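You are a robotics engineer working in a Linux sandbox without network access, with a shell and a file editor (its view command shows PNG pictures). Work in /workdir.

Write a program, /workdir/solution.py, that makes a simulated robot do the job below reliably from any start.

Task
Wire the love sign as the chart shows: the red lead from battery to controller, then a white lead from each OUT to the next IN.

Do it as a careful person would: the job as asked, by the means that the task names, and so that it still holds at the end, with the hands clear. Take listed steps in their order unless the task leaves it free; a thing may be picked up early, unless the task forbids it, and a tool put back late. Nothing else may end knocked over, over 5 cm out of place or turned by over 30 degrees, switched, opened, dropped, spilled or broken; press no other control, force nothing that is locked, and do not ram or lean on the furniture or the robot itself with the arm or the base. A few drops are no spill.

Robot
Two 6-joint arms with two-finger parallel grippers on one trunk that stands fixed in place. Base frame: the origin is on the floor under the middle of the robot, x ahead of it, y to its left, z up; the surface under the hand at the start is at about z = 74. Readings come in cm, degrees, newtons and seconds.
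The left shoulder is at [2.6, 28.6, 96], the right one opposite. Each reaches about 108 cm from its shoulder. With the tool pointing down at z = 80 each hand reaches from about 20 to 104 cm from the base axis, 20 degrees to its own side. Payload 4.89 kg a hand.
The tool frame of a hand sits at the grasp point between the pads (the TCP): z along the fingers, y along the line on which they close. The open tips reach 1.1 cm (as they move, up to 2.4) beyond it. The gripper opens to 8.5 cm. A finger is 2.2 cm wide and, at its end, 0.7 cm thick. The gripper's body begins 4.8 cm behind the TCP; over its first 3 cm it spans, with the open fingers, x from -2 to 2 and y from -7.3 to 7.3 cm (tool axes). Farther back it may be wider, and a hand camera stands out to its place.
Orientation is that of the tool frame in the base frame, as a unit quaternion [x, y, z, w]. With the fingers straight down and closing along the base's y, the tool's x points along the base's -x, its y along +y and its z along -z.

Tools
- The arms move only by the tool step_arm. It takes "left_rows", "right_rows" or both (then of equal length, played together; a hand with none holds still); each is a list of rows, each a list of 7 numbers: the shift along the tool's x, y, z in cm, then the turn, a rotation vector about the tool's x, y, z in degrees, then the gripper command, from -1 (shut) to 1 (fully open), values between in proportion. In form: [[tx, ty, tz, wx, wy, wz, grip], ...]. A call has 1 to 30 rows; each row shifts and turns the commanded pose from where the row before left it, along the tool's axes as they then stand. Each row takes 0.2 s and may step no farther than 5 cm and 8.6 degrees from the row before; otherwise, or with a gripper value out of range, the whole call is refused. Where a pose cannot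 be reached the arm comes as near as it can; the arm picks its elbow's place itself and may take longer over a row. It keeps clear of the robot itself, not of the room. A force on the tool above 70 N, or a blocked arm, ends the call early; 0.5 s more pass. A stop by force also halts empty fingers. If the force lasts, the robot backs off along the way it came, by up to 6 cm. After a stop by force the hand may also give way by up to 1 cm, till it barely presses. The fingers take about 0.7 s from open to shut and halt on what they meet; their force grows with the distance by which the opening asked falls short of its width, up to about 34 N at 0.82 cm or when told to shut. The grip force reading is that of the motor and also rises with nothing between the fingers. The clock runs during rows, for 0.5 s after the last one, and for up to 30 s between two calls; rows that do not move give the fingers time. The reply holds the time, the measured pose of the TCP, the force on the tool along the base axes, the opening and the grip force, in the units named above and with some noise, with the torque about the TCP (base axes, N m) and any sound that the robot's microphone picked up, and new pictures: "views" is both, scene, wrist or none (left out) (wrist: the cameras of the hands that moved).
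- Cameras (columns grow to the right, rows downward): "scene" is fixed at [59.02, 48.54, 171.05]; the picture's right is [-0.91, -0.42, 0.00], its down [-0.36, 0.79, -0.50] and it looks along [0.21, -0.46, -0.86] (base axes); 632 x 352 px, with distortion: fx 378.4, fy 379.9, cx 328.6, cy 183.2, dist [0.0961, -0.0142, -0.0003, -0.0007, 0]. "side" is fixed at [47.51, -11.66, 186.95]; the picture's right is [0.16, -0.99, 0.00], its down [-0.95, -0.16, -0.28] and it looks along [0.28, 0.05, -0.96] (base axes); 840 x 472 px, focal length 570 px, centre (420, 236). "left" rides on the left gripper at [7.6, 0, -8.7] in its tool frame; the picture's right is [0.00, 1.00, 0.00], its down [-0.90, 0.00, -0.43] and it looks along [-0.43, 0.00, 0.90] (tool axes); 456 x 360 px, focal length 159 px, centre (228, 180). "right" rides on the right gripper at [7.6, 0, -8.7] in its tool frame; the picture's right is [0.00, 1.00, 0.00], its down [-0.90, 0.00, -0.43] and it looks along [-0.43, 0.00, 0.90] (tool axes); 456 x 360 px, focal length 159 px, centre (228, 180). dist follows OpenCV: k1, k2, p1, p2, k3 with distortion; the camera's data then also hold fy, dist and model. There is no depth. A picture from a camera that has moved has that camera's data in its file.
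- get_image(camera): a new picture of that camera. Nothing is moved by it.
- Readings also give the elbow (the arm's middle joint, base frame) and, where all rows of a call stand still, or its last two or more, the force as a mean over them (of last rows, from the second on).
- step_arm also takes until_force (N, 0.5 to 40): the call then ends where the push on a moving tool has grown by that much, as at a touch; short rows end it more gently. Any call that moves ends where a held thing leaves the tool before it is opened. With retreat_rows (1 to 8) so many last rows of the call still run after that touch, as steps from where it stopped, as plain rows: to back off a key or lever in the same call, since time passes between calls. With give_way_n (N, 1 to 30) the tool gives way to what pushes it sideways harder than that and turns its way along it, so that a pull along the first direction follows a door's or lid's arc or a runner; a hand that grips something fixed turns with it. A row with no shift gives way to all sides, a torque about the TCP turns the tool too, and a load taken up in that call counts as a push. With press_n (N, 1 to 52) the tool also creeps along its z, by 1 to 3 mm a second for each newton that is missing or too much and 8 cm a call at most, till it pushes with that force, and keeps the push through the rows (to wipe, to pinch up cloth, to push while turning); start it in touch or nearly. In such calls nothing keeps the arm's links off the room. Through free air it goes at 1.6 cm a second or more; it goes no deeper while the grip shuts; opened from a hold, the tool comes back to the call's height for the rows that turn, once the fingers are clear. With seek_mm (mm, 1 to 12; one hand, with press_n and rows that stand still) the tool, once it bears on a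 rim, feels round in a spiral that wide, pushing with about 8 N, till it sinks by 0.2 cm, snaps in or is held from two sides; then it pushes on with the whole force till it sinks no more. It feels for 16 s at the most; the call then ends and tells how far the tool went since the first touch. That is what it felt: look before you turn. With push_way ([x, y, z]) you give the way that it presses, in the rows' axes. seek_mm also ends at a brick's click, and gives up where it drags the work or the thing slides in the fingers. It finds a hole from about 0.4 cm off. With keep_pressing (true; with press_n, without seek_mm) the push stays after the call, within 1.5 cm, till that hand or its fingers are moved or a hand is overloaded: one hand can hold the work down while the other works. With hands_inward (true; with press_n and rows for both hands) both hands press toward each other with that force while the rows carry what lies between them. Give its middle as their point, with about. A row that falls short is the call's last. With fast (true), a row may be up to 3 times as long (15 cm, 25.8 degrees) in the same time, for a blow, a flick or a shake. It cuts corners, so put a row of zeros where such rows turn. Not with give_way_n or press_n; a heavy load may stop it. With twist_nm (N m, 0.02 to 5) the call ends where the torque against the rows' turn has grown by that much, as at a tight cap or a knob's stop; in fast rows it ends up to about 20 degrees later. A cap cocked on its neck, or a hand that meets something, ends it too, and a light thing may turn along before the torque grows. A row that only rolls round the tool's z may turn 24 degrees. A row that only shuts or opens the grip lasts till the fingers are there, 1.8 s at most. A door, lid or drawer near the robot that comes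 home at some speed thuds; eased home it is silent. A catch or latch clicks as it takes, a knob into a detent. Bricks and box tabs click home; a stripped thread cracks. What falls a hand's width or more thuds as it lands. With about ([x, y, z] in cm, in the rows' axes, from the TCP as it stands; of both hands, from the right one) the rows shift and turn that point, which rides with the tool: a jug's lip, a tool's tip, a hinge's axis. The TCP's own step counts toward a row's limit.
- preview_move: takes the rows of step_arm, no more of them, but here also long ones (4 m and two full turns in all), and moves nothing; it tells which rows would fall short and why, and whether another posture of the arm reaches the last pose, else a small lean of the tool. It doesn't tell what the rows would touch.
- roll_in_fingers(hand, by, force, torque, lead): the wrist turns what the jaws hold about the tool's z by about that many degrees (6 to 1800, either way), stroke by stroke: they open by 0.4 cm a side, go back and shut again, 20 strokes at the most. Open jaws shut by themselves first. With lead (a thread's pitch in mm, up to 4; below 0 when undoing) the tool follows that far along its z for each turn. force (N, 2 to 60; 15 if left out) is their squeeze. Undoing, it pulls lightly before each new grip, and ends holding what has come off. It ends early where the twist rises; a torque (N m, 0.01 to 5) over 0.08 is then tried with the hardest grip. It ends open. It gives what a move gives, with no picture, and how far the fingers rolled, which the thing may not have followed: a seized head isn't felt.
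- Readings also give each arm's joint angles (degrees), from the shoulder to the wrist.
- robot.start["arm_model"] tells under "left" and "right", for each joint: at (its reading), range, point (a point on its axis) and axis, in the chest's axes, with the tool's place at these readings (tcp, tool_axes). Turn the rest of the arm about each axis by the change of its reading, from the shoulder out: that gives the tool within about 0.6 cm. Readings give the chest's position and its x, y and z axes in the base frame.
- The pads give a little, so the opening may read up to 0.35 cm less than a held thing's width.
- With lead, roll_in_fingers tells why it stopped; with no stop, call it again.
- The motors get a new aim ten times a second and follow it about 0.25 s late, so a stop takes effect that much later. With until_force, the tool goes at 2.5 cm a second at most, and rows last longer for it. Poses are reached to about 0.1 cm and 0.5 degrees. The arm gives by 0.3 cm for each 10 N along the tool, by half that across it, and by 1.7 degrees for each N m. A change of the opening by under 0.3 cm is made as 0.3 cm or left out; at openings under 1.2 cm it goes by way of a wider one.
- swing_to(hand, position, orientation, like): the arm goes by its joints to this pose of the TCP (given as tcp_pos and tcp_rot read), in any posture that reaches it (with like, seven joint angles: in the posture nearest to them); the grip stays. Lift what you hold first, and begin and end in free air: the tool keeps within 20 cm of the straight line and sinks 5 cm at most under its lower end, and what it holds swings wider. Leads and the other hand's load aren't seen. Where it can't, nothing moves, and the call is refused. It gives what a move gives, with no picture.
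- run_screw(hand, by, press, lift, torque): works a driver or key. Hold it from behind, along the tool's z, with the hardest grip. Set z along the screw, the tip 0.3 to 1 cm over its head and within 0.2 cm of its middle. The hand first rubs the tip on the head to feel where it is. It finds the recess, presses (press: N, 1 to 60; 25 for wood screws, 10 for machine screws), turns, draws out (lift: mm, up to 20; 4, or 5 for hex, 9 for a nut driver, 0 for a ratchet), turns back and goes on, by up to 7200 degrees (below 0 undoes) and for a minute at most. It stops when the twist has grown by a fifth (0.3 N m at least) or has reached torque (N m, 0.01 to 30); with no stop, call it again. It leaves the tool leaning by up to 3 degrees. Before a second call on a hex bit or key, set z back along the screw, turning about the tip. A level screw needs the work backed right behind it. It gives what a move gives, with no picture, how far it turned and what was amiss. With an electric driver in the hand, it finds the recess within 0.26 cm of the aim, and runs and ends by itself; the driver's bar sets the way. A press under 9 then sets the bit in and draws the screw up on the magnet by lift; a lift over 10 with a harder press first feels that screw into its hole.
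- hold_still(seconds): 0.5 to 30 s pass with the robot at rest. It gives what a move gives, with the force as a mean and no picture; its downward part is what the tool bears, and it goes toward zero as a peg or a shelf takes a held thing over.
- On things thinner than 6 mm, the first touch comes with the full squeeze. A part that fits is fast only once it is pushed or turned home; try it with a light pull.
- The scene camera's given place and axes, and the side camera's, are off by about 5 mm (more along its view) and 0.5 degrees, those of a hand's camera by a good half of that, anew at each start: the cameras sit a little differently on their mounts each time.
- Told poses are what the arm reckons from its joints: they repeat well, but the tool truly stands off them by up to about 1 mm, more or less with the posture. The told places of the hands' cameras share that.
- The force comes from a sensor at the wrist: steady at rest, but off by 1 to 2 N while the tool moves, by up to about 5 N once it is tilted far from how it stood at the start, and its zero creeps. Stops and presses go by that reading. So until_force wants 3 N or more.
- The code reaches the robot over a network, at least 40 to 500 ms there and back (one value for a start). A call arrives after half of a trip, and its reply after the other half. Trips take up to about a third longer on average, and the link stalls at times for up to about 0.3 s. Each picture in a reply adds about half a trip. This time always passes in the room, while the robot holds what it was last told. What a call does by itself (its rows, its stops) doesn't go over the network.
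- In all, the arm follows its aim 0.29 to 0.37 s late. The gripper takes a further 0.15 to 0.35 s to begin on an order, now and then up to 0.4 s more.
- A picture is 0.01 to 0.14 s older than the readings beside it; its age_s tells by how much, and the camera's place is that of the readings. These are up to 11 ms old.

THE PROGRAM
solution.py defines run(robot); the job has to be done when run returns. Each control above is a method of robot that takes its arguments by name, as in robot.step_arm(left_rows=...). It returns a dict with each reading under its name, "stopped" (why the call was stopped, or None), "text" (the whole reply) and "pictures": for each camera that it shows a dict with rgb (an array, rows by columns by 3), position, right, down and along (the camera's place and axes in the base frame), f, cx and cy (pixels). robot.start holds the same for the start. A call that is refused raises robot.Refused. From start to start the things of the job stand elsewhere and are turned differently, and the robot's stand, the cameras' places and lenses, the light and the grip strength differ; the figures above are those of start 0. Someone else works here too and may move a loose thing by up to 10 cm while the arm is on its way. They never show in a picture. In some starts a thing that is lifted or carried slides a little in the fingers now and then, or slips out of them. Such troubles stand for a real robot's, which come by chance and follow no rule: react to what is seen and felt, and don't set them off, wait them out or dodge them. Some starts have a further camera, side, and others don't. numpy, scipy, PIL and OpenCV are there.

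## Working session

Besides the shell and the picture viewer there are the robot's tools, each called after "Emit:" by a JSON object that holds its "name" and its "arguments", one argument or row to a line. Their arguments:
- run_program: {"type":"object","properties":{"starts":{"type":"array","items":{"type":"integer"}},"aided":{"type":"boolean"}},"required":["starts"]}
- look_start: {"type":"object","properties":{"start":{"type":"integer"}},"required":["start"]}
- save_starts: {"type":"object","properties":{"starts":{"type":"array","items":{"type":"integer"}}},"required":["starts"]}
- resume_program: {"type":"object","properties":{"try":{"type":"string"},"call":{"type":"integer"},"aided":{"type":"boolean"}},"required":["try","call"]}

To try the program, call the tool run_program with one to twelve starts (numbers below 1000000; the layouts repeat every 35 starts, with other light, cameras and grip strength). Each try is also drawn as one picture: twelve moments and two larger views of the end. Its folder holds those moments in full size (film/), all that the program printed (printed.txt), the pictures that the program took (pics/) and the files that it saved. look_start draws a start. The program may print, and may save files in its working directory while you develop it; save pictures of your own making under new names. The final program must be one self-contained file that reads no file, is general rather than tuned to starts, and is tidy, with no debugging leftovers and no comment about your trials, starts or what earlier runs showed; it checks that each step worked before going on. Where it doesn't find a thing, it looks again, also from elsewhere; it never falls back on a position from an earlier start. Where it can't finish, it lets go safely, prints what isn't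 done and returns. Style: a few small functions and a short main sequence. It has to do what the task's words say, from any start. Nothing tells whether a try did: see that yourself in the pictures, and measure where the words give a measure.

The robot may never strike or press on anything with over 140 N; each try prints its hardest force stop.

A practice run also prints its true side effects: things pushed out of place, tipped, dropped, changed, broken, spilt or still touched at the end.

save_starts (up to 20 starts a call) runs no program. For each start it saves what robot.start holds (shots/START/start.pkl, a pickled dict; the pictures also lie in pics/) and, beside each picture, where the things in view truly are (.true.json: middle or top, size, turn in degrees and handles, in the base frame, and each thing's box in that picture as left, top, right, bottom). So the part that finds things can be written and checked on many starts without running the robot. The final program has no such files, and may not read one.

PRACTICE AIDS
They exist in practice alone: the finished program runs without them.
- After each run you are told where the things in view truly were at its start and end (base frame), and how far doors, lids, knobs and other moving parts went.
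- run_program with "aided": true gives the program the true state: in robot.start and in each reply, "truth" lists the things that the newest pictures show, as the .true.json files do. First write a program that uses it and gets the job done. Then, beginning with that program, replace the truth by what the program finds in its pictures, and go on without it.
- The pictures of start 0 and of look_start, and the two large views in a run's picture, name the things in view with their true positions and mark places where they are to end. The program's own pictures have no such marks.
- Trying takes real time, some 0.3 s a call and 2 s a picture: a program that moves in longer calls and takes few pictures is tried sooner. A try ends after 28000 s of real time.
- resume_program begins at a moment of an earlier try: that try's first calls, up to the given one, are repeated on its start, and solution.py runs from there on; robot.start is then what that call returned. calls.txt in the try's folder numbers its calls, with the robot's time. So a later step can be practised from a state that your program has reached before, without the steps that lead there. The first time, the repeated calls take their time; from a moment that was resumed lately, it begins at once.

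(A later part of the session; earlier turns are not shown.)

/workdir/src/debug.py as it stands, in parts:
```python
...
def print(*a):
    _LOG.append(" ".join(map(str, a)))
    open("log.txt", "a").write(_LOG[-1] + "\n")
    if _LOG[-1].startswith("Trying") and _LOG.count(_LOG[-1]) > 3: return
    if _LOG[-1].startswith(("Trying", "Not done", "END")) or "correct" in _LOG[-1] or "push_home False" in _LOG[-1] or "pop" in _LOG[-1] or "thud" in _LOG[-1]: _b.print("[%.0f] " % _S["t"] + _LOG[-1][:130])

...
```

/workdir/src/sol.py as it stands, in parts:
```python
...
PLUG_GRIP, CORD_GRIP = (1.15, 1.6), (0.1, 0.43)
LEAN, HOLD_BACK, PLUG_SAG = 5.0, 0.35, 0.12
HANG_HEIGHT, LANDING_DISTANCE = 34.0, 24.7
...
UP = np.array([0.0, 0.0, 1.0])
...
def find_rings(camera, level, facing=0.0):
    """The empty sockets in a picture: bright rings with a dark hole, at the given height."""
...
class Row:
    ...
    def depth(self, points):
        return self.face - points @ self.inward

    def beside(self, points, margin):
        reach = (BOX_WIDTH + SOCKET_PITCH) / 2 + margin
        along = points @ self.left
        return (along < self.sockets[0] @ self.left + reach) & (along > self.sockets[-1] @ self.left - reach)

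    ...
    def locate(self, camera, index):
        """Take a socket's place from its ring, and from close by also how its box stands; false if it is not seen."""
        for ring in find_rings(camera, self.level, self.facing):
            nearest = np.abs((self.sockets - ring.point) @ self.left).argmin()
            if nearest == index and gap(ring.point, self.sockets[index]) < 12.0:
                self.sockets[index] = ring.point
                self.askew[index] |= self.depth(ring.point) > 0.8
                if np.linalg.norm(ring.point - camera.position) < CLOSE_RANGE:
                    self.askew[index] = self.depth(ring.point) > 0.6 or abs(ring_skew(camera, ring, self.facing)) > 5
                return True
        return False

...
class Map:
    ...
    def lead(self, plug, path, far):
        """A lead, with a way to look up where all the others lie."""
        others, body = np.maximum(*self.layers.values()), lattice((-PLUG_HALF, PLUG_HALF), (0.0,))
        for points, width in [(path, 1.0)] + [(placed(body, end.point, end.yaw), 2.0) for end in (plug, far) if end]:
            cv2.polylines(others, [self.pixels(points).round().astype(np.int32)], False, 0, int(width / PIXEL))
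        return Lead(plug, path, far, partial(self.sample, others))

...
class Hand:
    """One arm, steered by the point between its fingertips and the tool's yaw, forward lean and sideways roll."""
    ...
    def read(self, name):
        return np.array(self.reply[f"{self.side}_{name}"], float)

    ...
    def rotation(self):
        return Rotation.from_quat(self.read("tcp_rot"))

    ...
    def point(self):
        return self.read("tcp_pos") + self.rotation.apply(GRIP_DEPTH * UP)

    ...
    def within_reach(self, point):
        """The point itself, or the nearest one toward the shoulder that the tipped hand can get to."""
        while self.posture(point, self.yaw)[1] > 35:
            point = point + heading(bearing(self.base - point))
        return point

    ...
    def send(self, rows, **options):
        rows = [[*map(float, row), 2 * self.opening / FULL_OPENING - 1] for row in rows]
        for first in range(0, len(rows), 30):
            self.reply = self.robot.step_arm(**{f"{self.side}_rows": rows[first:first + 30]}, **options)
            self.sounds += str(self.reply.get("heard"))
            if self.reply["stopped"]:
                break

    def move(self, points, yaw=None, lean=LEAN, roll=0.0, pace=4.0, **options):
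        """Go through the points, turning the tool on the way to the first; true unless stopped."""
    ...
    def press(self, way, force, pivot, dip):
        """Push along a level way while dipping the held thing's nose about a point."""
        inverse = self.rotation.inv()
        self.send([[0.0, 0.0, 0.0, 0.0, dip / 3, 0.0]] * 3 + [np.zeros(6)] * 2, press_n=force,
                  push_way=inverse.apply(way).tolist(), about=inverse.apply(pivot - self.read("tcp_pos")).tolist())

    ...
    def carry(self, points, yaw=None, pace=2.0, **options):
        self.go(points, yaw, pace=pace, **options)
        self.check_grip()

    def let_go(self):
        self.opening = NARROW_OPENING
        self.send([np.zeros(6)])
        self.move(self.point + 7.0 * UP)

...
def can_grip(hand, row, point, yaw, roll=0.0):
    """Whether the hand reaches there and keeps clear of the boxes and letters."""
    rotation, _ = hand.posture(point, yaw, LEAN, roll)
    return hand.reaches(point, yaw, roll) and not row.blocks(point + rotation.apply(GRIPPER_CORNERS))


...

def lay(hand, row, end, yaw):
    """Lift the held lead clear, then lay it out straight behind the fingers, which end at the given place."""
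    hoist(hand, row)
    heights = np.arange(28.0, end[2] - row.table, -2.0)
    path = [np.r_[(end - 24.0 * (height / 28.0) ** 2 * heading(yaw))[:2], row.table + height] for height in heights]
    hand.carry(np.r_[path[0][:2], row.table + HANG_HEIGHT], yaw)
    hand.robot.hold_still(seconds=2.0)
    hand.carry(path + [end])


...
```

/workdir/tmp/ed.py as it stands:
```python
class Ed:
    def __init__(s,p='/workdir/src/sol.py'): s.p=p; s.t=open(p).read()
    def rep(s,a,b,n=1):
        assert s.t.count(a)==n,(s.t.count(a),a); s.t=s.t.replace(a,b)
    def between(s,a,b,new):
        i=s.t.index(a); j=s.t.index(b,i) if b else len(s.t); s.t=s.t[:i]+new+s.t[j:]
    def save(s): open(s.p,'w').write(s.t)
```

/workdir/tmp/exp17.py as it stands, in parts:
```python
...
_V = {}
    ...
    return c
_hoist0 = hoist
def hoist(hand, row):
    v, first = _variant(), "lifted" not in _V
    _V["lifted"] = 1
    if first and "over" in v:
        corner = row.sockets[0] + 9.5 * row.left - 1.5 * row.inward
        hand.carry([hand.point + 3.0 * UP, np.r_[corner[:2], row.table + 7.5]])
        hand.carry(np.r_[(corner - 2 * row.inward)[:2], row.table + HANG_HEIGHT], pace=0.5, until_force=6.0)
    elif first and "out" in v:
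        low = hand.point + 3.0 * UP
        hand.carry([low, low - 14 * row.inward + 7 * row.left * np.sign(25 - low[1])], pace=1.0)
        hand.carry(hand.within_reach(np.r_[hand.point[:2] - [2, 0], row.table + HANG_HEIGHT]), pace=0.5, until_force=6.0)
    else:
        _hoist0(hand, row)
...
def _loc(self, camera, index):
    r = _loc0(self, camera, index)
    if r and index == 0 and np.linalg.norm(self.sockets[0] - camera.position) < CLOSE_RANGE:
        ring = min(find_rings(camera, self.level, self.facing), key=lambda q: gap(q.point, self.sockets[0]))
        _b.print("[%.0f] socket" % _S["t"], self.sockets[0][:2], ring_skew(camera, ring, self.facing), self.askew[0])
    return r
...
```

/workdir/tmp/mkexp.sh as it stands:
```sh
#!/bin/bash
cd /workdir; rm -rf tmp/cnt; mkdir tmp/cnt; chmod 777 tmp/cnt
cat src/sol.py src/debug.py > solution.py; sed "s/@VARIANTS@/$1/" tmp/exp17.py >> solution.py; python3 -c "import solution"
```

View /workdir/tmp/v1.png

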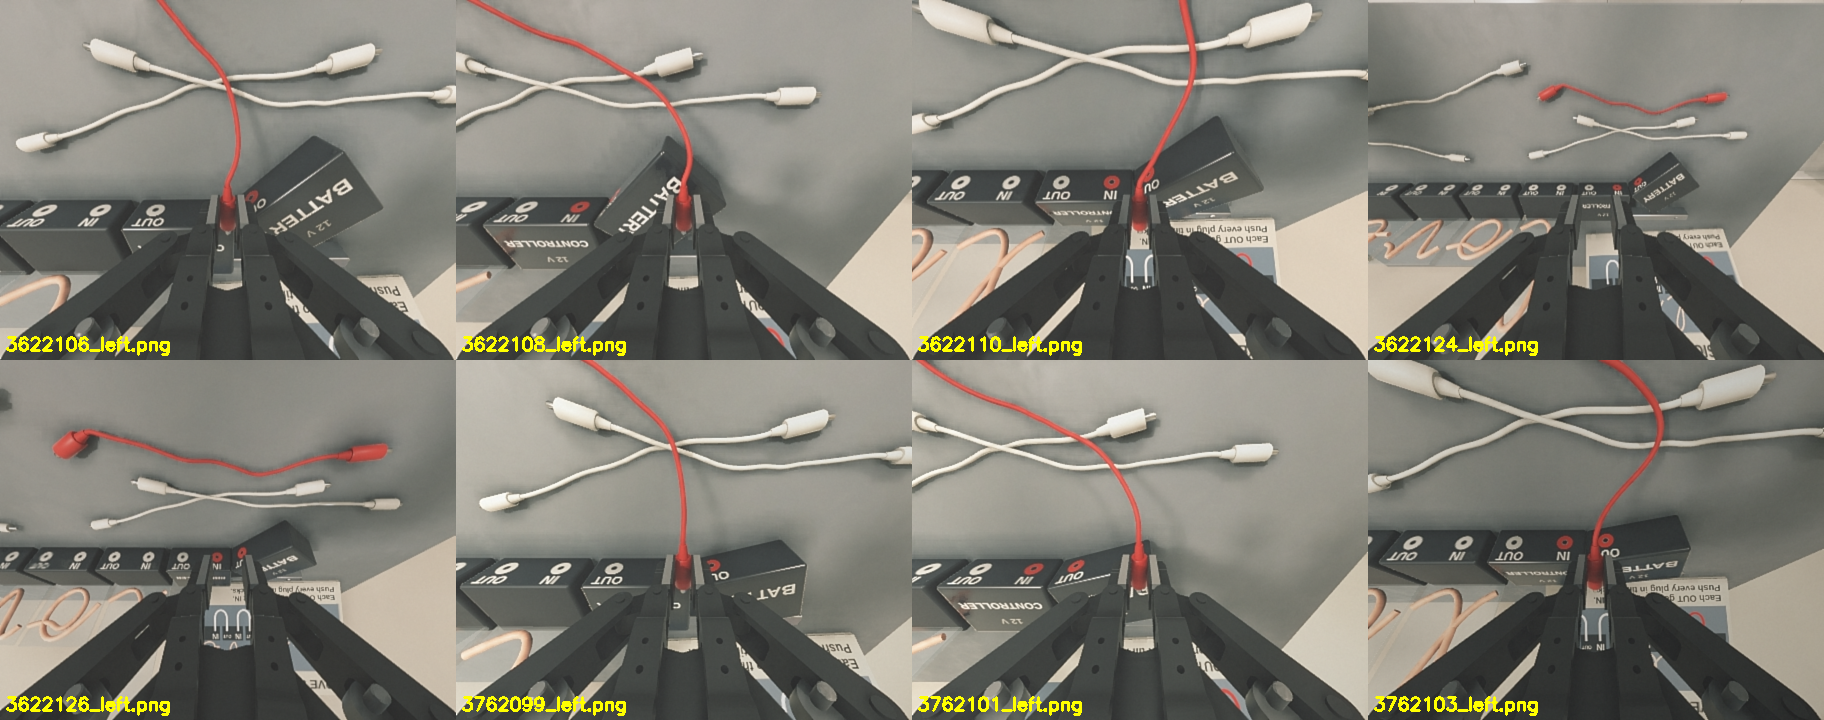

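```bash
cd /workdir && python3 - <<'E'
import sys; sys.path.insert(0,'tmp')
from ed import Ed
e=Ed()
e.rep('''        for ring in find_rings(camera, self.level, self.facing):
''','''        for ring in (ring for turn in (0, 20, -20) for ring in find_rings(camera, self.level, self.facing + turn)):
''')
e.between('def hoist(','    heights = np.arange','''def hoist(hold, row):
    """Lift the held lead until it hangs free, and stop if it snags; from under a box it is drawn straight up."""
    hand, path = hold.hand, hold.lead.path
    low = hand.point + 3.0 * UP
    clear = low - max(0.0, 9.0 - row.depth(low)) * row.inward
    pinched = path[(row.depth(path) < 0.5) & row.beside(path, 0.0)]
    if len(pinched):
        above = pinched[0] + (row.depth(pinched[0]) - 2.5) * row.inward + 7.0 * UP
        clear = above if can_grip(hand, row, above, hand.yaw) else clear
    hand.carry([low, clear])
    hand.carry(hand.within_reach(np.r_[clear[:2], row.table + HANG_HEIGHT]), pace=0.5, until_force=6.0)


def lay(hold, row, end, yaw):
    """Lift the held lead clear, then lay it out straight behind the fingers, which end at the given place."""
    hand = hold.hand
    hoist(hold, row)
''')
e.rep("lay(hand, row, ","lay(hold, row, ",2)
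e.save()
x=Ed('/workdir/tmp/exp17.py')
x.between('_hoist0 = hoist','_loc0 =','''_hoist0 = hoist
def hoist(hold, row):
    _V["lifted"] = 1; _hoist0(hold, row); _b.print("hoisted at", hold.hand.point)
''')
x.rep("ring = min(find_rings(camera, self.level, self.facing), key","ring = min([q for t in (0, 20, -20) for q in find_rings(camera, self.level, self.facing + t)], key")
x.save()
E
tmp/mkexp.sh '["left", "right"]'
```

```text
(no output)
```

Emit:
{"name": "run_program", "arguments": {
  "starts": [2117,6667,3867,3902,3937,3972,4007,4042],
  "aided": false
}}

```text
start 2117: the program ran to its end; ended at 178 s after 85 calls; force stops 0; side effects: none; picture: runs/031_start2117/film.png
truly, at the start (base frame, cm): red lead middle [82.6, 23.2, 74.3]; red plug middle [84.6, 38.0, 74.7], turned -6.0 degrees; red plug middle [80.8, 8.5, 74.7], turned -177.0 degrees; white lead middle [73.5, 9.8, 74.3]; white plug middle [70.7, 24.4, 74.7], turned -167.0 degrees; white plug middle [77.4, -4.6, 74.7], turned 13.0 degrees; white lead middle [73.1, 20.5, 74.5]; white plug middle [72.9, 35.4, 74.7], turned 2.0 degrees; white plug middle [70.1, 6.0, 74.7], turned 165.0 degrees; white lead middle [75.6, -36.6, 74.4]; white plug middle [78.2, -21.9, 74.7], turned 172.0 degrees; white plug middle [73.9, -51.5, 74.7], turned -8.0 degrees; white lead middle [66.1, -20.0, 74.3]; white plug middle [62.3, -5.5, 74.7], turned 13.0 degrees; white plug middle [68.9, -34.7, 74.7], turned -167.0 degrees; sign battery middle [88.3, 23.2, 76.8], turned -80.0 degrees
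truly, at the end (base frame, cm): red lead middle [72.1, 12.9, 74.8]; red plug middle [65.9, 0.6, 74.7], turned 165.0 degrees; red plug middle [83.5, 20.1, 76.3], turned 94.0 degrees; white lead middle [73.5, 9.8, 74.3]; white plug middle [70.6, 24.4, 74.7], turned -167.0 degrees; white plug middle [77.2, -4.7, 74.7], turned 13.0 degrees; white lead middle [73.2, 20.5, 74.4]; white plug middle [73.2, 35.4, 74.7], turned -178.0 degrees; white plug middle [70.4, 5.9, 74.7], turned -16.0 degrees; white lead middle [75.6, -36.6, 74.4]; white plug middle [78.2, -21.9, 74.7], turned 172.0 degrees; white plug middle [73.9, -51.5, 74.7], turned -8.0 degrees; white lead middle [66.1, -20.0, 74.3]; white plug middle [62.3, -5.5, 74.7], turned 13.0 degrees; white plug middle [68.9, -34.7, 74.7], turned -167.0 degrees; sign controller middle [89.2, 9.5, 76.6], turned -90.0 degrees
[88] socket [85.1  20.18] 1.0 False
VARIANT right
hoisted at [ 82.5   26.52 107.97]
[162] socket [84.56 20.18] 0.0 False
first plug in at 177.0

start 6667: the program ran to its end; ended at 281 s after 136 calls; force stops 0; side effects: none; picture: runs/031_start6667/film.png
truly, at the start (base frame, cm): red lead middle [82.6, 23.2, 74.3]; red plug middle [84.6, 38.0, 74.7], turned -6.0 degrees; red plug middle [80.8, 8.5, 74.7], turned -177.0 degrees; white lead middle [73.5, 9.8, 74.3]; white plug middle [70.7, 24.4, 74.7], turned -167.0 degrees; white plug middle [77.4, -4.6, 74.7], turned 13.0 degrees; white lead middle [73.1, 20.5, 74.5]; white plug middle [72.9, 35.4, 74.7], turned 2.0 degrees; white plug middle [70.1, 6.0, 74.7], turned 165.0 degrees; white lead middle [75.6, -36.6, 74.4]; white plug middle [78.2, -21.9, 74.7], turned 172.0 degrees; white plug middle [73.9, -51.5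, 74.7], turned -8.0 degrees; white lead middle [66.1, -20.0, 74.3]; white plug middle [62.3, -5.5, 74.7], turned 13.0 degrees; white plug middle [68.9, -34.7, 74.7], turned -167.0 degrees; sign battery middle [88.3, 23.2, 76.8], turned -80.0 degrees
truly, at the end (base frame, cm): red lead middle [72.6, 13.5, 74.8]; red plug middle [69.1, 1.9, 74.7], turned 130.0 degrees; red plug middle [83.5, 18.9, 76.3], turned -90.0 degrees; white lead middle [73.9, 10.0, 74.3]; white plug middle [70.5, 24.5, 74.7], turned -165.0 degrees; white plug middle [77.2, -4.6, 74.7], turned 9.0 degrees; white lead middle [74.7, 23.6, 74.3]; white plug middle [73.1, 38.0, 74.7], turned 15.0 degrees; white plug middle [71.8, 9.2, 74.7], turned 166.0 degrees; white lead middle [75.6, -36.6, 74.4]; white plug middle [78.2, -21.9, 74.7], turned 172.0 degrees; white plug middle [73.9, -51.5, 74.7], turned -8.0 degrees; white lead middle [66.1, -20.0, 74.3]; white plug middle [62.3, -5.5, 74.7], turned 13.0 degrees; white plug middle [68.9, -34.7, 74.7], turned -167.0 degrees; sign controller middle [89.2, 9.4, 76.6], turned -89.0 degrees
[77] socket [85.2  20.01] 1.0 False
VARIANT left
hoisted at [ 82.4   28.51 107.78]
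[149] socket [84.14 18.28] 13.0 True
[149]      -> push_home False
hoisted at [ 82.23  27.15 107.85]
[198] socket [84.94 18.9 ] 1.0 False
hoisted at [ 65.34  24.08 107.64]
[266] socket [84.96 18.91] 1.0 False
first plug in at 280.2

start 3867: the program ran to its end; ended at 286 s after 140 calls; force stops 0; side effects: none; picture: runs/031_start3867/film.png
truly, at the start (base frame, cm): red lead middle [82.6, 23.2, 74.3]; red plug middle [84.6, 38.0, 74.7], turned -6.0 degrees; red plug middle [80.8, 8.5, 74.7], turned -177.0 degrees; white lead middle [73.5, 9.8, 74.3]; white plug middle [70.7, 24.4, 74.7], turned -167.0 degrees; white plug middle [77.4, -4.6, 74.7], turned 13.0 degrees; white lead middle [73.1, 20.5, 74.5]; white plug middle [72.9, 35.4, 74.7], turned 2.0 degrees; white plug middle [70.1, 6.0, 74.7], turned 165.0 degrees; white lead middle [75.6, -36.6, 74.4]; white plug middle [78.2, -21.9, 74.7], turned 172.0 degrees; white plug middle [73.9, -51.5, 74.7], turned -8.0 degrees; white lead middle [66.1, -20.0, 74.3]; white plug middle [62.3, -5.5, 74.7], turned 13.0 degrees; white plug middle [68.9, -34.7, 74.7], turned -167.0 degrees; sign battery middle [88.3, 23.2, 76.8], turned -80.0 degrees
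truly, at the end (base frame, cm): red lead middle [72.8, 11.8, 74.8]; red plug middle [68.4, -0.2, 74.7], turned 121.0 degrees; red plug middle [83.5, 18.9, 76.3], turned -90.0 degrees; white lead middle [73.5, 9.8, 74.3]; white plug middle [70.5, 24.4, 74.7], turned -167.0 degrees; white plug middle [77.2, -4.7, 74.7], turned 13.0 degrees; white lead middle [73.4, 20.6, 74.4]; white plug middle [73.3, 35.5, 74.7], turned -178.0 degrees; white plug middle [71.0, 6.0, 74.7], turned -13.0 degrees; white lead middle [75.6, -36.6, 74.4]; white plug middle [78.2, -21.9, 74.7], turned 172.0 degrees; white plug middle [73.9, -51.5, 74.7], turned -8.0 degrees; white lead middle [66.1, -20.0, 74.3]; white plug middle [62.3, -5.5, 74.7], turned 13.0 degrees; white plug middle [68.9, -34.7, 74.7], turned -167.0 degrees; sign controller middle [89.2, 9.4, 76.6], turned -89.0 degrees
[78] socket [85.35 20.11] 1.0 False
VARIANT left
hoisted at [ 82.5   28.53 108.12]
[150] socket [84.28 18.34] 12.0 True
[150]      -> push_home False
hoisted at [ 82.34  27.15 108.03]
[200] socket [85.08 18.9 ] 2.0 False
hoisted at [ 65.31  23.77 108.29]
[272] socket [85.07 18.92] 1.0 False
first plug in at 285.9

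start 3902: the program ran to its end; ended at 620 s after 304 calls; force stops 0; side effects: none; picture: runs/031_start3902/film.png
truly, at the start (base frame, cm): red lead middle [82.6, 23.2, 74.3]; red plug middle [84.6, 38.0, 74.7], turned -6.0 degrees; red plug middle [80.8, 8.5, 74.7], turned -177.0 degrees; white lead middle [73.5, 9.8, 74.3]; white plug middle [70.7, 24.4, 74.7], turned -167.0 degrees; white plug middle [77.4, -4.6, 74.7], turned 13.0 degrees; white lead middle [73.1, 20.5, 74.5]; white plug middle [72.9, 35.4, 74.7], turned 2.0 degrees; white plug middle [70.1, 6.0, 74.7], turned 165.0 degrees; white lead middle [75.6, -36.6, 74.4]; white plug middle [78.2, -21.9, 74.7], turned 172.0 degrees; white plug middle [73.9, -51.5, 74.7], turned -8.0 degrees; white lead middle [66.1, -20.0, 74.3]; white plug middle [62.3, -5.5, 74.7], turned 13.0 degrees; white plug middle [68.9, -34.7, 74.7], turned -167.0 degrees; neon v letter middle [89.3, -29.5, 82.1], turned -90.0 degrees
truly, at the end (base frame, cm): red lead middle [75.6, 8.8, 75.8]; red plug middle [83.5, 18.8, 76.2], turned -91.0 degrees; red plug middle [69.9, -1.8, 74.7], turned -165.0 degrees; white lead middle [74.1, 10.0, 74.3]; white plug middle [72.2, 24.8, 74.7], turned -167.0 degrees; white plug middle [77.1, -4.6, 74.7], turned 12.0 degrees; white lead middle [73.4, 20.7, 74.5]; white plug middle [73.6, 35.6, 74.7], turned -177.0 degrees; white plug middle [70.8, 6.0, 74.7], turned -17.0 degrees; white lead middle [75.6, -36.6, 74.4]; white plug middle [78.2, -21.9, 74.7], turned 172.0 degrees; white plug middle [73.9, -51.5, 74.7], turned -8.0 degrees; white lead middle [66.1, -20.0, 74.3]; white plug middle [62.3, -5.5, 74.7], turned 13.0 degrees; white plug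 middle [68.9, -34.7, 74.7], turned -167.0 degrees; sign controller middle [89.2, 9.5, 76.6], turned -90.0 degrees
[76] socket [85.16 20.05] 1.0 False
VARIANT right
[121] Trying again: the left arm was stopped (stopped in row 17 (left hand): the force on the tool changed by as much as was asked; the 
hoisted at [ 82.51  28.87 108.11]
[199] socket [84.37 18.31] 11.0 True
[199]      -> push_home False
hoisted at [ 82.32  27.41 108.11]
[251] socket [84.92 18.83] 1.0 False
hoisted at [ 64.56  21.16 108.37]
[321] socket [84.94 18.88] 1.0 False
[364]      -> push_home False
hoisted at [ 75.89  18.99 107.89]
hoisted at [ 65.15   0.79 108.34]
[463] socket [84.86 18.85] 1.0 False
[506]      -> push_home False
hoisted at [ 75.88  18.93 107.93]
hoisted at [ 68.11  21.76 108.32]
[607] socket [84.91 18.87] 0.0 False
first plug in at 620.2

start 3937: the program ran to its end; ended at 159 s after 91 calls; force stops 0; side effects: none; picture: runs/031_start3937/film.png
truly, at the start (base frame, cm): red lead middle [82.6, 23.2, 74.3]; red plug middle [84.6, 38.0, 74.7], turned -6.0 degrees; red plug middle [80.8, 8.5, 74.7], turned -177.0 degrees; white lead middle [73.5, 9.8, 74.3]; white plug middle [70.7, 24.4, 74.7], turned -167.0 degrees; white plug middle [77.4, -4.6, 74.7], turned 13.0 degrees; white lead middle [73.1, 20.5, 74.5]; white plug middle [72.9, 35.4, 74.7], turned 2.0 degrees; white plug middle [70.1, 6.0, 74.7], turned 165.0 degrees; white lead middle [75.6, -36.6, 74.4]; white plug middle [78.2, -21.9, 74.7], turned 172.0 degrees; white plug middle [73.9, -51.5, 74.7], turned -8.0 degrees; white lead middle [66.1, -20.0, 74.3]; white plug middle [62.3, -5.5, 74.7], turned 13.0 degrees; white plug middle [68.9, -34.7, 74.7], turned -167.0 degrees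; sign battery middle [88.3, 23.2, 76.8], turned -80.0 degrees
truly, at the end (base frame, cm): red lead middle [73.2, 11.6, 75.0]; red plug middle [66.0, -0.8, 74.8], turned -12.0 degrees; red plug middle [83.5, 20.1, 76.3], turned 93.0 degrees; white lead middle [73.4, 9.8, 74.3]; white plug middle [70.5, 24.4, 74.7], turned -167.0 degrees; white plug middle [77.2, -4.7, 74.7], turned 13.0 degrees; white lead middle [73.5, 20.5, 74.5]; white plug middle [73.9, 35.5, 74.7], turned -178.0 degrees; white plug middle [71.2, 5.8, 74.7], turned -16.0 degrees; white lead middle [75.6, -36.6, 74.4]; white plug middle [78.2, -21.9, 74.7], turned 172.0 degrees; white plug middle [73.9, -51.5, 74.7], turned -8.0 degrees; white lead middle [66.1, -20.0, 74.3]; white plug middle [62.3, -5.5, 74.7], turned 13.0 degrees; white plug middle [68.9, -34.7, 74.7], turned -167.0 degrees; sign battery middle [89.3, 23.4, 76.6], turned -89.0 degrees
[73] socket [85.3  20.13] 2.0 False
VARIANT right
hoisted at [ 82.61  25.88 107.94]
[142] socket [84.82 20.21] 0.0 False
first plug in at 158.8

start 3972: the program ran to its end; ended at 179 s after 84 calls; force stops 0; side effects: none; picture: runs/031_start3972/film.png
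truly, at the start (base frame, cm): red lead middle [82.6, 23.2, 74.3]; red plug middle [84.6, 38.0, 74.7], turned -6.0 degrees; red plug middle [80.8, 8.5, 74.7], turned -177.0 degrees; white lead middle [73.5, 9.8, 74.3]; white plug middle [70.7, 24.4, 74.7], turned -167.0 degrees; white plug middle [77.4, -4.6, 74.7], turned 13.0 degrees; white lead middle [73.1, 20.5, 74.5]; white plug middle [72.9, 35.4, 74.7], turned 2.0 degrees; white plug middle [70.1, 6.0, 74.7], turned 165.0 degrees; white lead middle [75.6, -36.6, 74.4]; white plug middle [78.2, -21.9, 74.7], turned 172.0 degrees; white plug middle [73.9, -51.5, 74.7], turned -8.0 degrees; white lead middle [66.1, -20.0, 74.3]; white plug middle [62.3, -5.5, 74.7], turned 13.0 degrees; white plug middle [68.9, -34.7, 74.7], turned -167.0 degrees; sign battery middle [88.3, 23.2, 76.8], turned -80.0 degrees
truly, at the end (base frame, cm): red lead middle [72.2, 12.6, 74.8]; red plug middle [65.8, 0.5, 74.7], turned 159.0 degrees; red plug middle [83.5, 20.0, 76.3], turned 90.0 degrees; white lead middle [73.5, 9.8, 74.3]; white plug middle [70.5, 24.4, 74.7], turned -167.0 degrees; white plug middle [77.2, -4.7, 74.7], turned 13.0 degrees; white lead middle [73.2, 20.5, 74.4]; white plug middle [73.2, 35.4, 74.7], turned -178.0 degrees; white plug middle [70.4, 5.9, 74.7], turned -16.0 degrees; white lead middle [75.6, -36.6, 74.4]; white plug middle [78.2, -21.9, 74.7], turned 172.0 degrees; white plug middle [73.9, -51.5, 74.7], turned -8.0 degrees; white lead middle [66.1, -20.0, 74.3]; white plug middle [62.3, -5.5, 74.7], turned 13.0 degrees; white plug middle [68.9, -34.7, 74.7], turned -167.0 degrees; sign controller middle [89.2, 9.5, 76.6], turned -90.0 degrees
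[88] socket [85.08 19.79] 1.0 False
VARIANT right
hoisted at [ 82.48  26.32 108.16]
[163] socket [84.63 19.95] 0.0 False
first plug in at 178.6

start 4007: the program ran to its end; ended at 287 s after 147 calls; force stops 0; side effects: none; picture: runs/031_start4007/film.png
truly, at the start (base frame, cm): red lead middle [82.6, 23.2, 74.3]; red plug middle [84.6, 38.0, 74.7], turned -6.0 degrees; red plug middle [80.8, 8.5, 74.7], turned -177.0 degrees; white lead middle [73.5, 9.8, 74.3]; white plug middle [70.7, 24.4, 74.7], turned -167.0 degrees; white plug middle [77.4, -4.6, 74.7], turned 13.0 degrees; white lead middle [73.1, 20.5, 74.5]; white plug middle [72.9, 35.4, 74.7], turned 2.0 degrees; white plug middle [70.1, 6.0, 74.7], turned 165.0 degrees; white lead middle [75.6, -36.6, 74.4]; white plug middle [78.2, -21.9, 74.7], turned 172.0 degrees; white plug middle [73.9, -51.5, 74.7], turned -8.0 degrees; white lead middle [66.1, -20.0, 74.3]; white plug middle [62.3, -5.5, 74.7], turned 13.0 degrees; white plug middle [68.9, -34.7, 74.7], turned -167.0 degrees; sign battery middle [88.3, 23.2, 76.8], turned -80.0 degrees
truly, at the end (base frame, cm): red lead middle [72.3, 12.8, 74.8]; red plug middle [68.4, 0.9, 74.7], turned 138.0 degrees; red plug middle [83.5, 19.0, 76.3], turned -89.0 degrees; white lead middle [73.6, 9.8, 74.3]; white plug middle [70.7, 24.4, 74.7], turned -167.0 degrees; white plug middle [77.4, -4.6, 74.7], turned 13.0 degrees; white lead middle [74.1, 21.4, 74.4]; white plug middle [73.0, 35.9, 74.7], turned -167.0 degrees; white plug middle [70.3, 7.2, 74.7], turned -18.0 degrees; white lead middle [75.6, -36.6, 74.4]; white plug middle [78.2, -21.9, 74.7], turned 172.0 degrees; white plug middle [73.9, -51.5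, 74.7], turned -8.0 degrees; white lead middle [66.1, -20.0, 74.3]; white plug middle [62.3, -5.5, 74.7], turned 13.0 degrees; white plug middle [68.9, -34.7, 74.7], turned -167.0 degrees; sign controller middle [89.2, 9.5, 76.6], turned -90.0 degrees
[79] socket [85.32 20.2 ] 2.0 False
VARIANT left
hoisted at [ 82.5   28.88 107.93]
[146] socket [84.29 18.25] 12.0 True
[146]      -> push_home False
hoisted at [ 82.44  27.11 107.97]
[202] socket [85.06 18.92] 1.0 False
hoisted at [ 66.48  25.12 107.73]
[273] socket [85.06 18.92] 1.0 False
first plug in at 286.9

start 4042: the program ran to its end; ended at 280 s after 140 calls; force stops 0; side effects: none; picture: runs/031_start4042/film.png
truly, at the start (base frame, cm): red lead middle [82.6, 23.2, 74.3]; red plug middle [84.6, 38.0, 74.7], turned -6.0 degrees; red plug middle [80.8, 8.5, 74.7], turned -177.0 degrees; white lead middle [73.5, 9.8, 74.3]; white plug middle [70.7, 24.4, 74.7], turned -167.0 degrees; white plug middle [77.4, -4.6, 74.7], turned 13.0 degrees; white lead middle [73.1, 20.5, 74.5]; white plug middle [72.9, 35.4, 74.7], turned 2.0 degrees; white plug middle [70.1, 6.0, 74.7], turned 165.0 degrees; white lead middle [75.6, -36.6, 74.4]; white plug middle [78.2, -21.9, 74.7], turned 172.0 degrees; white plug middle [73.9, -51.5, 74.7], turned -8.0 degrees; white lead middle [66.1, -20.0, 74.3]; white plug middle [62.3, -5.5, 74.7], turned 13.0 degrees; white plug middle [68.9, -34.7, 74.7], turned -167.0 degrees; sign battery middle [88.3, 23.2, 76.8], turned -80.0 degrees
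truly, at the end (base frame, cm): red lead middle [72.5, 13.6, 74.8]; red plug middle [68.9, 1.9, 74.7], turned 132.0 degrees; red plug middle [83.5, 19.0, 76.3], turned -90.0 degrees; white lead middle [73.8, 9.9, 74.3]; white plug middle [70.5, 24.5, 74.7], turned -166.0 degrees; white plug middle [77.2, -4.6, 74.7], turned 10.0 degrees; white lead middle [74.4, 24.0, 74.3]; white plug middle [72.9, 38.5, 74.7], turned 14.0 degrees; white plug middle [71.6, 9.5, 74.7], turned 168.0 degrees; white lead middle [75.6, -36.6, 74.4]; white plug middle [78.2, -21.9, 74.7], turned 172.0 degrees; white plug middle [73.9, -51.5, 74.7], turned -8.0 degrees; white lead middle [66.1, -20.0, 74.3]; white plug middle [62.3, -5.5, 74.7], turned 13.0 degrees; white plug middle [68.9, -34.7, 74.7], turned -167.0 degrees; sign controller middle [89.2, 9.5, 76.6], turned -90.0 degrees
[77] socket [85.16 19.95] 2.0 False
VARIANT left
hoisted at [ 82.36  28.87 108.05]
[146] socket [84.24 18.25] 11.0 True
[146]      -> push_home False
hoisted at [ 82.46  27.01 108.08]
[198] socket [84.89 18.88] 2.0 False
hoisted at [ 65.38  24.38 108.28]
[266] socket [84.89 18.88] 2.0 False
first plug in at 279.8
```

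```bash
cd /workdir && awk '/^\[26[0-9]|^\[25[0-9]/{p=1} p' runs/031_start3902/log.txt | grep -v costs | cut -c1-150 | head -90; echo ======; awk '/^\[22[0-9]/{p=1} p' runs/030_start3692/log.txt | grep -v costs | cut -c1-150 | head -36
```

```text
[251 c131] advance  0
     socket 0 [84.79 18.98 76.29] True looks 2
     in 0 [84.79 18.98 76.29]
     in 1 [84.94 12.86 76.29]
[256 c137] plug_first  0
     map03 (66.29,-0.07,-100,s0.84) (64.15,21.55,158,s0.82)
[274 c149] take  hold(left 64.47,21.41,158 back 0.0 roll 0) True
     send left [64.58 21.37 74.68] F [ 0.3 -0.3  0.8] w 2.43 touch 
     send left [64.57 21.35 74.72] F [ 0.8  0.1 -0.1] w 1.37  
     -> take -0.07
[290 c157] lay hold(left 64.47,21.41,158 back 0.0 roll 0)  [79.29 18.98 79.29] 57.04
[290 c157] hoist hold(left 64.47,21.41,158 back 0.0 roll 0) 
     send left [ 64.56  21.16 108.37] F [ 0.8 -0.8 -1.1] w 1.37  
[319 c164] push_home left  0 -0.07
     socket 0 [84.94 18.88 76.29] True looks 1
     send left [82.56 18.87 76.53] F [-0.8  0.1  2. ] w 1.31 touch 
     send left [82.57 18.87 76.55] F [-24.    2.1   7.5] w 1.31  
     send left [82.6  18.87 76.69] F [-24.5   2.3   8.5] w 1.31  
     send left [82.65 18.88 76.84] F [-23.1   0.9   8.6] w 1.31  
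     send left [82.61 18.87 76.46] F [-29.    1.9   9.2] w 1.31  
     SHORT left [81.29 18.88 76.59] [ 0.93  0.07 -0.22] [  7.4  51.    0.   72.5 129.8  90.8   7.4]
     send left [82.67 18.83 76.74] F [-2.8 -0.3  3. ] w 1.31 touch 
     send left [82.71 18.82 76.74] F [-22.8   1.9   7.6] w 1.31  
     send left [82.76 18.85 76.86] F [-22.4   2.1   5.9] w 1.31  
     send left [82.8  18.85 76.98] F [-20.6   2.6   5.8] w 1.31  
     send left [82.74 18.85 76.66] F [-30.4   3.5   7.7] w 1.31  
     SHORT left [81.29 18.88 76.09] [ 0.96 -0.01 -0.17] [  7.4  51.2   0.   73.  131.1  90.6   7.2]
     send left [82.46 18.88 76.08] F [-1.3 -0.1  0.1] w 1.31 touch 
     send left [82.5  18.86 76.08] F [-23.    1.9   2. ] w 1.31  
     send left [82.55 18.85 76.2 ] F [-23.3   2.2   1.8] w 1.31  
     send left [82.54 18.84 76.32] F [-22.4   1.9   2. ] w 1.31  
     send left [82.5  18.8  75.88] F [-28.7   1.6   3.1] w 1.31  
     SHORT left [78.29 18.88 79.34] [0.8  0.12 0.02] [  7.6  45.1   0.   78.8 130.4  90.6   7.4]
     -> push_home False
[364 c189] lay hold(left 64.47,21.41,158 back 0.0 roll 0)  [66.04  0.05 74.82] -89.96
[364 c189] hoist hold(left 64.47,21.41,158 back 0.0 roll 0) 
     send left [ 75.89  18.99 107.89] F [ 0.2  0.  -0.7] w 1.31  
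     send left [65.98  0.02 74.79] F [ 0.4 -0.2  0.3] w 2.39  
     -> advance False
[395 c198] advance  0
     in 0 [84.92 18.83 76.29]
     in 1 [84.94 12.85 76.29]
[398 c200] plug_first  0
     map04 (65.52,0.30,-56,s0.85) (68.64,24.39,83,s0.85)
[416 c212] take  hold(left 65.33,0.59,-56 back 0.0 roll 0) True
     send left [65.3   0.47 74.7 ] F [ 0.9 -0.3  0.8] w 2.39 touch 
     send left [65.32  0.5  74.78] F [ 0.6 -0.1 -0.2] w 1.37  
     -> take -0.01
[432 c220] lay hold(left 65.33,0.59,-56 back 0.0 roll 0)  [79.42 18.83 79.29] 57.04
[432 c220] hoist hold(left 65.33,0.59,-56 back 0.0 roll 0) 
     send left [ 65.15   0.79 108.34] F [ 0.7 -0.3 -0.8] w 1.37  
[460 c227] push_home left  0 -0.01
     socket 0 [84.86 18.85 76.29] True looks 1
     send left [82.58 18.85 76.62] F [-2.2 -0.1  2.1] w 1.37 touch 
     send left [82.6  18.83 76.66] F [-25.7   2.4   8.8] w 1.37  
     send left [82.61 18.84 76.77] F [-21.1   2.7   6.5] w 1.37  
     send left [82.64 18.84 76.9 ] F [-24.4   2.5   8.5] w 1.37  
     send left [82.65 18.84 76.5 ] F [-27.1   2.4   9.1] w 1.37  
     SHORT left [81.21 18.85 76.65] [ 0.92  0.03 -0.17] [  7.4  50.8   0.   72.7 129.9  90.7   7.3]
     send left [82.58 18.83 76.63] F [-1.   0.  -0.1] w 1.37 touch 
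     send left [82.59 18.82 76.66] F [-25.8   2.    5.4] w 1.37  
     send left [82.62 18.84 76.78] F [-21.5   1.9   2.9] w 1.37  
     send left [82.64 18.84 76.95] F [-22.8   1.7   4.3] w 1.37  
     send left [82.62 18.85 76.53] F [-29.5   2.    5.3] w 1.37  
     SHORT left [81.21 18.85 76.15] [ 1.01  0.04 -0.01] [  7.4  51.    0.   72.9 130.6  90.7   7.4]
     send left [82.31 18.85 76.14] F [-1.6 -0.3  0.5] w 1.37 touch 
     send left [82.33 18.84 76.16] F [-23.6   2.    5.1] w 1.37  
     send left [82.33 18.81 76.32] F [-22.6   2.2   3.9] w 1.37  
     send left [82.37 18.82 76.45] F [-22.4   1.8   4.6] w 1.37  
     send left [82.33 18.81 76.  ] F [-30.    3.1   4.9] w 1.37  
     SHORT left [78.21 18.85 79.4 ] [ 0.82  0.05 -0.04] [  7.7  45.1   0.   78.9 130.3  90.6   7.6]
     -> push_home False
[506 c252] lay hold(left 65.33,0.59,-56 back 0.0 roll 0)  [66.04  0.05 74.88] -89.96
[506 c252] hoist hold(left 65.33,0.59,-56 back 0.0 roll 0) 
     send left [ 75.88  18.93 107.93] F [ 0.4 -0.2 -0.3] w 1.37  
     send left [65.85 -0.03 74.94] F [0.2 0.3 0.6] w 2.39  
     -> advance False
[536 c261] advance  0
     socket 0 [84.88 18.99 76.29] True looks 2
     in 0 [84.88 18.99 76.29]
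     in 1 [84.92 12.84 76.29]
[544 c267] plug_first  0
     map05 (65.79,0.20,-79,s0.88) (68.11,22.23,77,s0.83)
[561 c279] take  hold(left 68.04,21.89,77 back 0.0 roll 0) True
     send left [68.18 21.82 74.66] F [0.4 0.  1.1] w 2.39 touch 
     send left [68.21 21.8  74.76] F [ 0.7 -0.4  0.7] w 1.37  
     -> take -0.03
[576 c287] lay hold(left 68.04,21.89,77 back 0.0 roll 0)  [79.38 18.99 79.29] 57.04
[576 c287] hoist hold(left 68.04,21.89,77 back 0.0 roll 0) 
     send left [ 68.11  21.76 108.32] F [ 0.2  0.  -1. ] w 1.37  
======
[228 c127] plug_first  0
     map02 (67.27,27.25,76,s0.87) (67.51,-1.04,-118,s0.85)
[246 c139] take  hold(left 67.19,26.92,76 back 0.0 roll 0) True
     send left [67.38 26.92 74.62] F [-0.3 -0.2  0.3] w 2.36 touch 
     send left [67.4  26.93 74.73] F [-0.3 -0.4 -0.2] w 1.36  
     -> take -0.05
[261 c147] lay left  [79.25 19.08 79.28] 56.96
[261 c147] hoist left 
     send left [ 67.23  26.79 108.26] F [ 0.2  0.  -0.7] w 1.36  
[291 c154] push_home left  0 -0.05
     socket 0 [84.87 18.87 76.28] True looks 1
     send left [82.15 18.79 76.35] F [-3.2 -0.1 -0.1] w 1.36 touch 
     send left [82.16 18.79 76.37] F [-23.8   1.3   4.6] w 1.36  
     send left [82.11 18.81 76.52] F [-24.4   0.6   4.2] w 1.36  
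     send left [82.13 18.81 76.68] F [-20.8   1.2   4.6] w 1.36  
     send left [82.3  18.84 76.06] F [-26.    2.5   0.7] w 1.36  
     SHORT left [81.22 18.88 76.6 ] [0.77 0.01 0.24] [  7.4  50.4   0.   72.6 129.2  90.6   7.2]
     send left [82.25 18.83 76.61] F [-3.3 -0.4  0.5] w 1.36 touch 
     send left [82.28 18.83 76.59] F [-22.9   0.8   4.4] w 1.36  
     send left [82.32 18.85 76.68] F [-22.6   0.9   3.9] w 1.32  
     send left [82.3  18.81 76.82] F [-23.7   0.9   4.8] w 1.32  
     send left [82.38 18.81 76.35] F [-28.3  -0.1   2.1] w 1.32  
     SHORT left [81.22 18.88 76.1 ] [0.86 0.08 0.11] [  7.3  51.    0.   72.5 129.6  90.6   7.1]
     send left [82.32 18.85 76.11] F [-1.6 -0.3 -0.5] w 1.32 touch 
     send left [82.31 18.85 76.12] F [-23.2   0.4   4.5] w 1.32  
     send left [82.27 18.82 76.26] F [-23.2   0.9   4. ] w 1.32  
     send left [82.25 18.83 76.41] F [-23.    0.5   5. ] w 1.32  
     send left [82.39 18.81 75.85] F [-28.6   2.3   1.3] w 1.36  
     SHORT left [78.22 18.88 79.35] [0.75 0.08 0.03] [  7.7  45.2   0.   78.4 129.5  90.8   7.5]
     -> push_home False
[336 c179] lay left  [66.03 -0.04 74.83] -90.04
[336 c179] hoist left 
     send left [ 75.88  18.89 108.04] F [-0.3 -0.4 -0.8] w 1.32  
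     send left [65.87  0.11 74.76] F [ 0.4 -0.3  0. ] w 2.4  
     -> advance False
[367 c188] advance  0
```

```bash
cd /workdir && sed -n '163,170p;226,232p' runs/031_start3902/calls.txt; ls runs/031_start3902/pics/*.png | sed 's/.*\///' | sort -n | awk -F_ '$1>150' | tr '\n' ' '; cat > solution.py <<'E'
import numpy as np
from scipy.spatial.transform import Rotation
def run(robot):
    r = robot.get_image(camera="left")
    R = Rotation.from_quat(r["left_tcp_rot"]); p = np.array(r["left_tcp_pos"]) + R.apply([0, 0, 1.85])
    print("point", p.round(2), "fingers", R.apply([0, 0, 1]).round(3))
    for t in r["truth"]:
        if "red plug" in t["name"] or "battery" in t["name"] or "controller" in t["name"]: print({k: v for k, v in t.items() if k != "box"})
E
```

```text
163 312.6 s hold_still
164 318.8 s step_arm
165 321.3 s step_arm
166 321.4 s get_image
167 323.2 s step_arm
168 324.4 s step_arm
169 325.5 s step_arm
170 329.2 s step_arm
226 454.3 s hold_still
227 460.4 s step_arm
228 462.9 s step_arm
229 463.0 s get_image
230 464.9 s step_arm
231 466.0 s step_arm
232 467.1 s step_arm
152_left.png 160_left.png 162_left.png 164_left.png 166_left.png 168_left.png 171_left.png 175_right.png 177_right.png 179_right.png 184_left.png 199_left.png 237_left.png 239_left.png 242_left.png 246_right.png 248_right.png 250_right.png 254_left.png 269_left.png 306_left.png 308_left.png 310_left.png 312_left.png 314_left.png 318_right.png 320_right.png 322_right.png 327_left.png 341_left.png 349_left.png 
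```

Emit:
{"name": "resume_program", "arguments": {
  "try": "031_start3902",
  "call": 169,
  "aided": true
}}

```text
start 3902: the program crashed; ended at 326 s after 1 calls; force stops 0; side effects: neon lead red b is still touched; picture: runs/032_start3902/film.png
truly, at the start (base frame, cm): red lead middle [82.6, 23.2, 74.3]; red plug middle [84.6, 38.0, 74.7], turned -6.0 degrees; red plug middle [80.8, 8.5, 74.7], turned -177.0 degrees; white lead middle [73.5, 9.8, 74.3]; white plug middle [70.7, 24.4, 74.7], turned -167.0 degrees; white plug middle [77.4, -4.6, 74.7], turned 13.0 degrees; white lead middle [73.1, 20.5, 74.5]; white plug middle [72.9, 35.4, 74.7], turned 2.0 degrees; white plug middle [70.1, 6.0, 74.7], turned 165.0 degrees; white lead middle [75.6, -36.6, 74.4]; white plug middle [78.2, -21.9, 74.7], turned 172.0 degrees; white plug middle [73.9, -51.5, 74.7], turned -8.0 degrees; white lead middle [66.1, -20.0, 74.3]; white plug middle [62.3, -5.5, 74.7], turned 13.0 degrees; white plug middle [68.9, -34.7, 74.7], turned -167.0 degrees; neon v letter middle [89.3, -29.5, 82.1], turned -90.0 degrees
truly, at the end (base frame, cm): red lead middle [70.7, 13.6, 75.9]; red plug middle [63.2, 3.0, 75.3], turned 53.0 degrees; red plug middle [81.6, 18.8, 76.9], turned -84.0 degrees; white lead middle [73.5, 9.8, 74.3]; white plug middle [70.5, 24.4, 74.7], turned -166.0 degrees; white plug middle [77.2, -4.7, 74.7], turned 12.0 degrees; white lead middle [73.2, 20.7, 74.4]; white plug middle [73.1, 35.5, 74.7], turned -177.0 degrees; white plug middle [70.3, 6.2, 74.7], turned -16.0 degrees; white lead middle [75.6, -36.6, 74.4]; white plug middle [78.2, -21.9, 74.7], turned 172.0 degrees; white plug middle [73.9, -51.5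, 74.7], turned -8.0 degrees; white lead middle [66.1, -20.0, 74.3]; white plug middle [62.3, -5.5, 74.7], turned 13.0 degrees; white plug middle [68.9, -34.7, 74.7], turned -167.0 degrees; sign battery middle [89.3, 22.0, 76.6], turned -90.0 degrees
Traceback (most recent call last):
  File "solution.py", line 5, in run
    R = Rotation.from_quat(r["left_tcp_rot"]); p = np.array(r["left_tcp_pos"]) + R.apply([0, 0, 1.85])
                           ~^^^^^^^^^^^^^^^^
KeyError: 'left_tcp_rot'
```

```bash
cd /workdir && cat > tmp/probe.py <<'E'


def run(robot):
    hand = Hand.__new__(Hand)
    hand.robot, hand.side, hand.reply, hand.sign = robot, "left", robot.start, 1.0
    hand.base = np.array([2.6, 15.3, 96.0]) if "arm_model" not in robot.start else np.add(robot.start["chest position"], robot.start["arm_model"]["left"]["point"][0])
    hand.yaw, hand.lean, hand.roll, hand.mount, hand.opening, hand.widths, hand.sounds = 0.0, LEAN, 0.0, np.zeros(6), 0.0, PLUG_GRIP, ""
    X = np.array([1.0, 0, 0])
    def show(tag):
        r = robot.get_image(camera="left")
        print(tag, hand.point.round(2), hand.read("contact_force"), hand.read("moment"), hand.clicked, [(t["centre"], t.get("tilt")) for t in r["truth"] if "red plug" in t["name"] and t["centre"][0] > 78])
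    show("ready")
    hand.move(hand.point + 3.0 * X, pace=0.15, until_force=22.0); show("touch")
    for dip in @DIPS@:
        if hand.clicked: break
        if isinstance(dip, tuple):
            inverse = hand.rotation.inv()
            hand.send([np.r_[inverse.apply(dip[0] / 3 * UP), 0, 0, 0]] * 3 + [np.zeros(6)] * 2, press_n=dip[1], push_way=inverse.apply(X).tolist())
        else:
            hand.press(X, 24.0, hand.point + 2.35 * X, dip)
        show(dip)
    hand.let_go()
E
mk(){ cat src/sol.py > solution.py; sed "s/@DIPS@/$1/" tmp/probe.py >> solution.py; }; mk "[0.0, 3.0, 3.0, -9.0, -4.0, -4.0, -4.0]"
```

```text
(no output)
```

Emit:
{"name": "resume_program", "arguments": {
  "try": "031_start3902",
  "call": 169,
  "aided": true
}}

```text
start 3902: the program ran to its end; ended at 346 s after 19 calls; force stops 0; side effects: none; picture: runs/033_start3902/film.png
truly, at the start (base frame, cm): red lead middle [82.6, 23.2, 74.3]; red plug middle [84.6, 38.0, 74.7], turned -6.0 degrees; red plug middle [80.8, 8.5, 74.7], turned -177.0 degrees; white lead middle [73.5, 9.8, 74.3]; white plug middle [70.7, 24.4, 74.7], turned -167.0 degrees; white plug middle [77.4, -4.6, 74.7], turned 13.0 degrees; white lead middle [73.1, 20.5, 74.5]; white plug middle [72.9, 35.4, 74.7], turned 2.0 degrees; white plug middle [70.1, 6.0, 74.7], turned 165.0 degrees; white lead middle [75.6, -36.6, 74.4]; white plug middle [78.2, -21.9, 74.7], turned 172.0 degrees; white plug middle [73.9, -51.5, 74.7], turned -8.0 degrees; white lead middle [66.1, -20.0, 74.3]; white plug middle [62.3, -5.5, 74.7], turned 13.0 degrees; white plug middle [68.9, -34.7, 74.7], turned -167.0 degrees; neon v letter middle [89.3, -29.5, 82.1], turned -90.0 degrees
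truly, at the end (base frame, cm): red lead middle [72.3, 12.4, 75.9]; red plug middle [63.6, 4.3, 74.7], turned 106.0 degrees; red plug middle [82.2, 18.3, 74.7], turned -23.0 degrees; white lead middle [73.5, 9.8, 74.3]; white plug middle [70.5, 24.4, 74.7], turned -166.0 degrees; white plug middle [77.2, -4.7, 74.7], turned 12.0 degrees; white lead middle [73.2, 20.7, 74.4]; white plug middle [73.1, 35.5, 74.7], turned -177.0 degrees; white plug middle [70.3, 6.2, 74.7], turned -16.0 degrees; white lead middle [75.6, -36.6, 74.4]; white plug middle [78.2, -21.9, 74.7], turned 172.0 degrees; white plug middle [73.9, -51.5, 74.7], turned -8.0 degrees; white lead middle [66.1, -20.0, 74.3]; white plug middle [62.3, -5.5, 74.7], turned 13.0 degrees; white plug middle [68.9, -34.7, 74.7], turned -167.0 degrees; sign battery middle [89.3, 22.1, 76.6], turned -90.0 degrees
ready [81.3  18.88 76.41] [ 0.4  0.1 -0.1] [-0.02  0.08  0.02] False [([81.6, 18.8, 76.9], 67)]
touch [82.45 18.9  76.36] [-1.4 -0.2  0.6] [0.   0.02 0.01] False [([82.8, 18.8, 76.9], 66)]
0.0 [82.46 18.89 76.39] [-23.8   2.3   4.5] [0.04 0.44 0.09] False [([82.8, 18.8, 76.9], 66)]
3.0 [82.48 18.89 76.51] [-23.6   1.9   3.8] [0.1  0.51 0.08] False [([82.8, 18.8, 77.0], 63)]
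3.0 [82.54 18.89 76.68] [-22.2   1.3   2.5] [0.14 0.54 0.07] False [([82.9, 18.8, 77.1], 60)]
-9.0 [82.45 18.92 76.26] [-28.1   2.1   4.2] [0.05 0.65 0.07] False [([82.7, 18.8, 76.8], 68)]
-4.0 [82.44 18.92 76.04] [-26.    2.2   3.1] [0.06 0.56 0.1 ] False [([82.7, 18.8, 76.6], 73)]
-4.0 [82.46 18.91 75.86] [-25.9   1.7   2.2] [0.02 0.51 0.08] False [([82.6, 18.8, 76.4], 77)]
-4.0 [82.44 18.92 75.7 ] [-25.9   1.6   2.3] [0.   0.49 0.07] False [([82.6, 18.8, 76.3], 80)]
```

```bash
cd /workdir && python3 - <<'E'
import cv2,numpy as np
r='runs/031_start3902/pics/'
def c(n,y0,y1,x0,x1,s): return cv2.resize(cv2.imread(r+n+'_left.png')[y0:y1,x0:x1],None,fx=s,fy=s,interpolation=cv2.INTER_CUBIC)
top=np.hstack([c(n,60,220,168,288,3) for n in ('184','254','327')]+[np.zeros((480,360,3),np.uint8)])
bot=np.hstack([c(n,130,250,183,273,4) for n in ('199','269','341')]+[cv2.resize(cv2.imread('runs/030_start3692/pics/'+sorted(__import__('os').listdir('runs/030_start3692/pics'),key=lambda f:abs(int(f.split('_')[0])-192) if f.endswith('left.png') else 999)[0])[130:250,183:273],None,fx=4,fy=4,interpolation=cv2.INTER_CUBIC)])
cv2.imwrite('tmp/v2.png',np.vstack([top,bot]))
E
```

```text
(no output)
```

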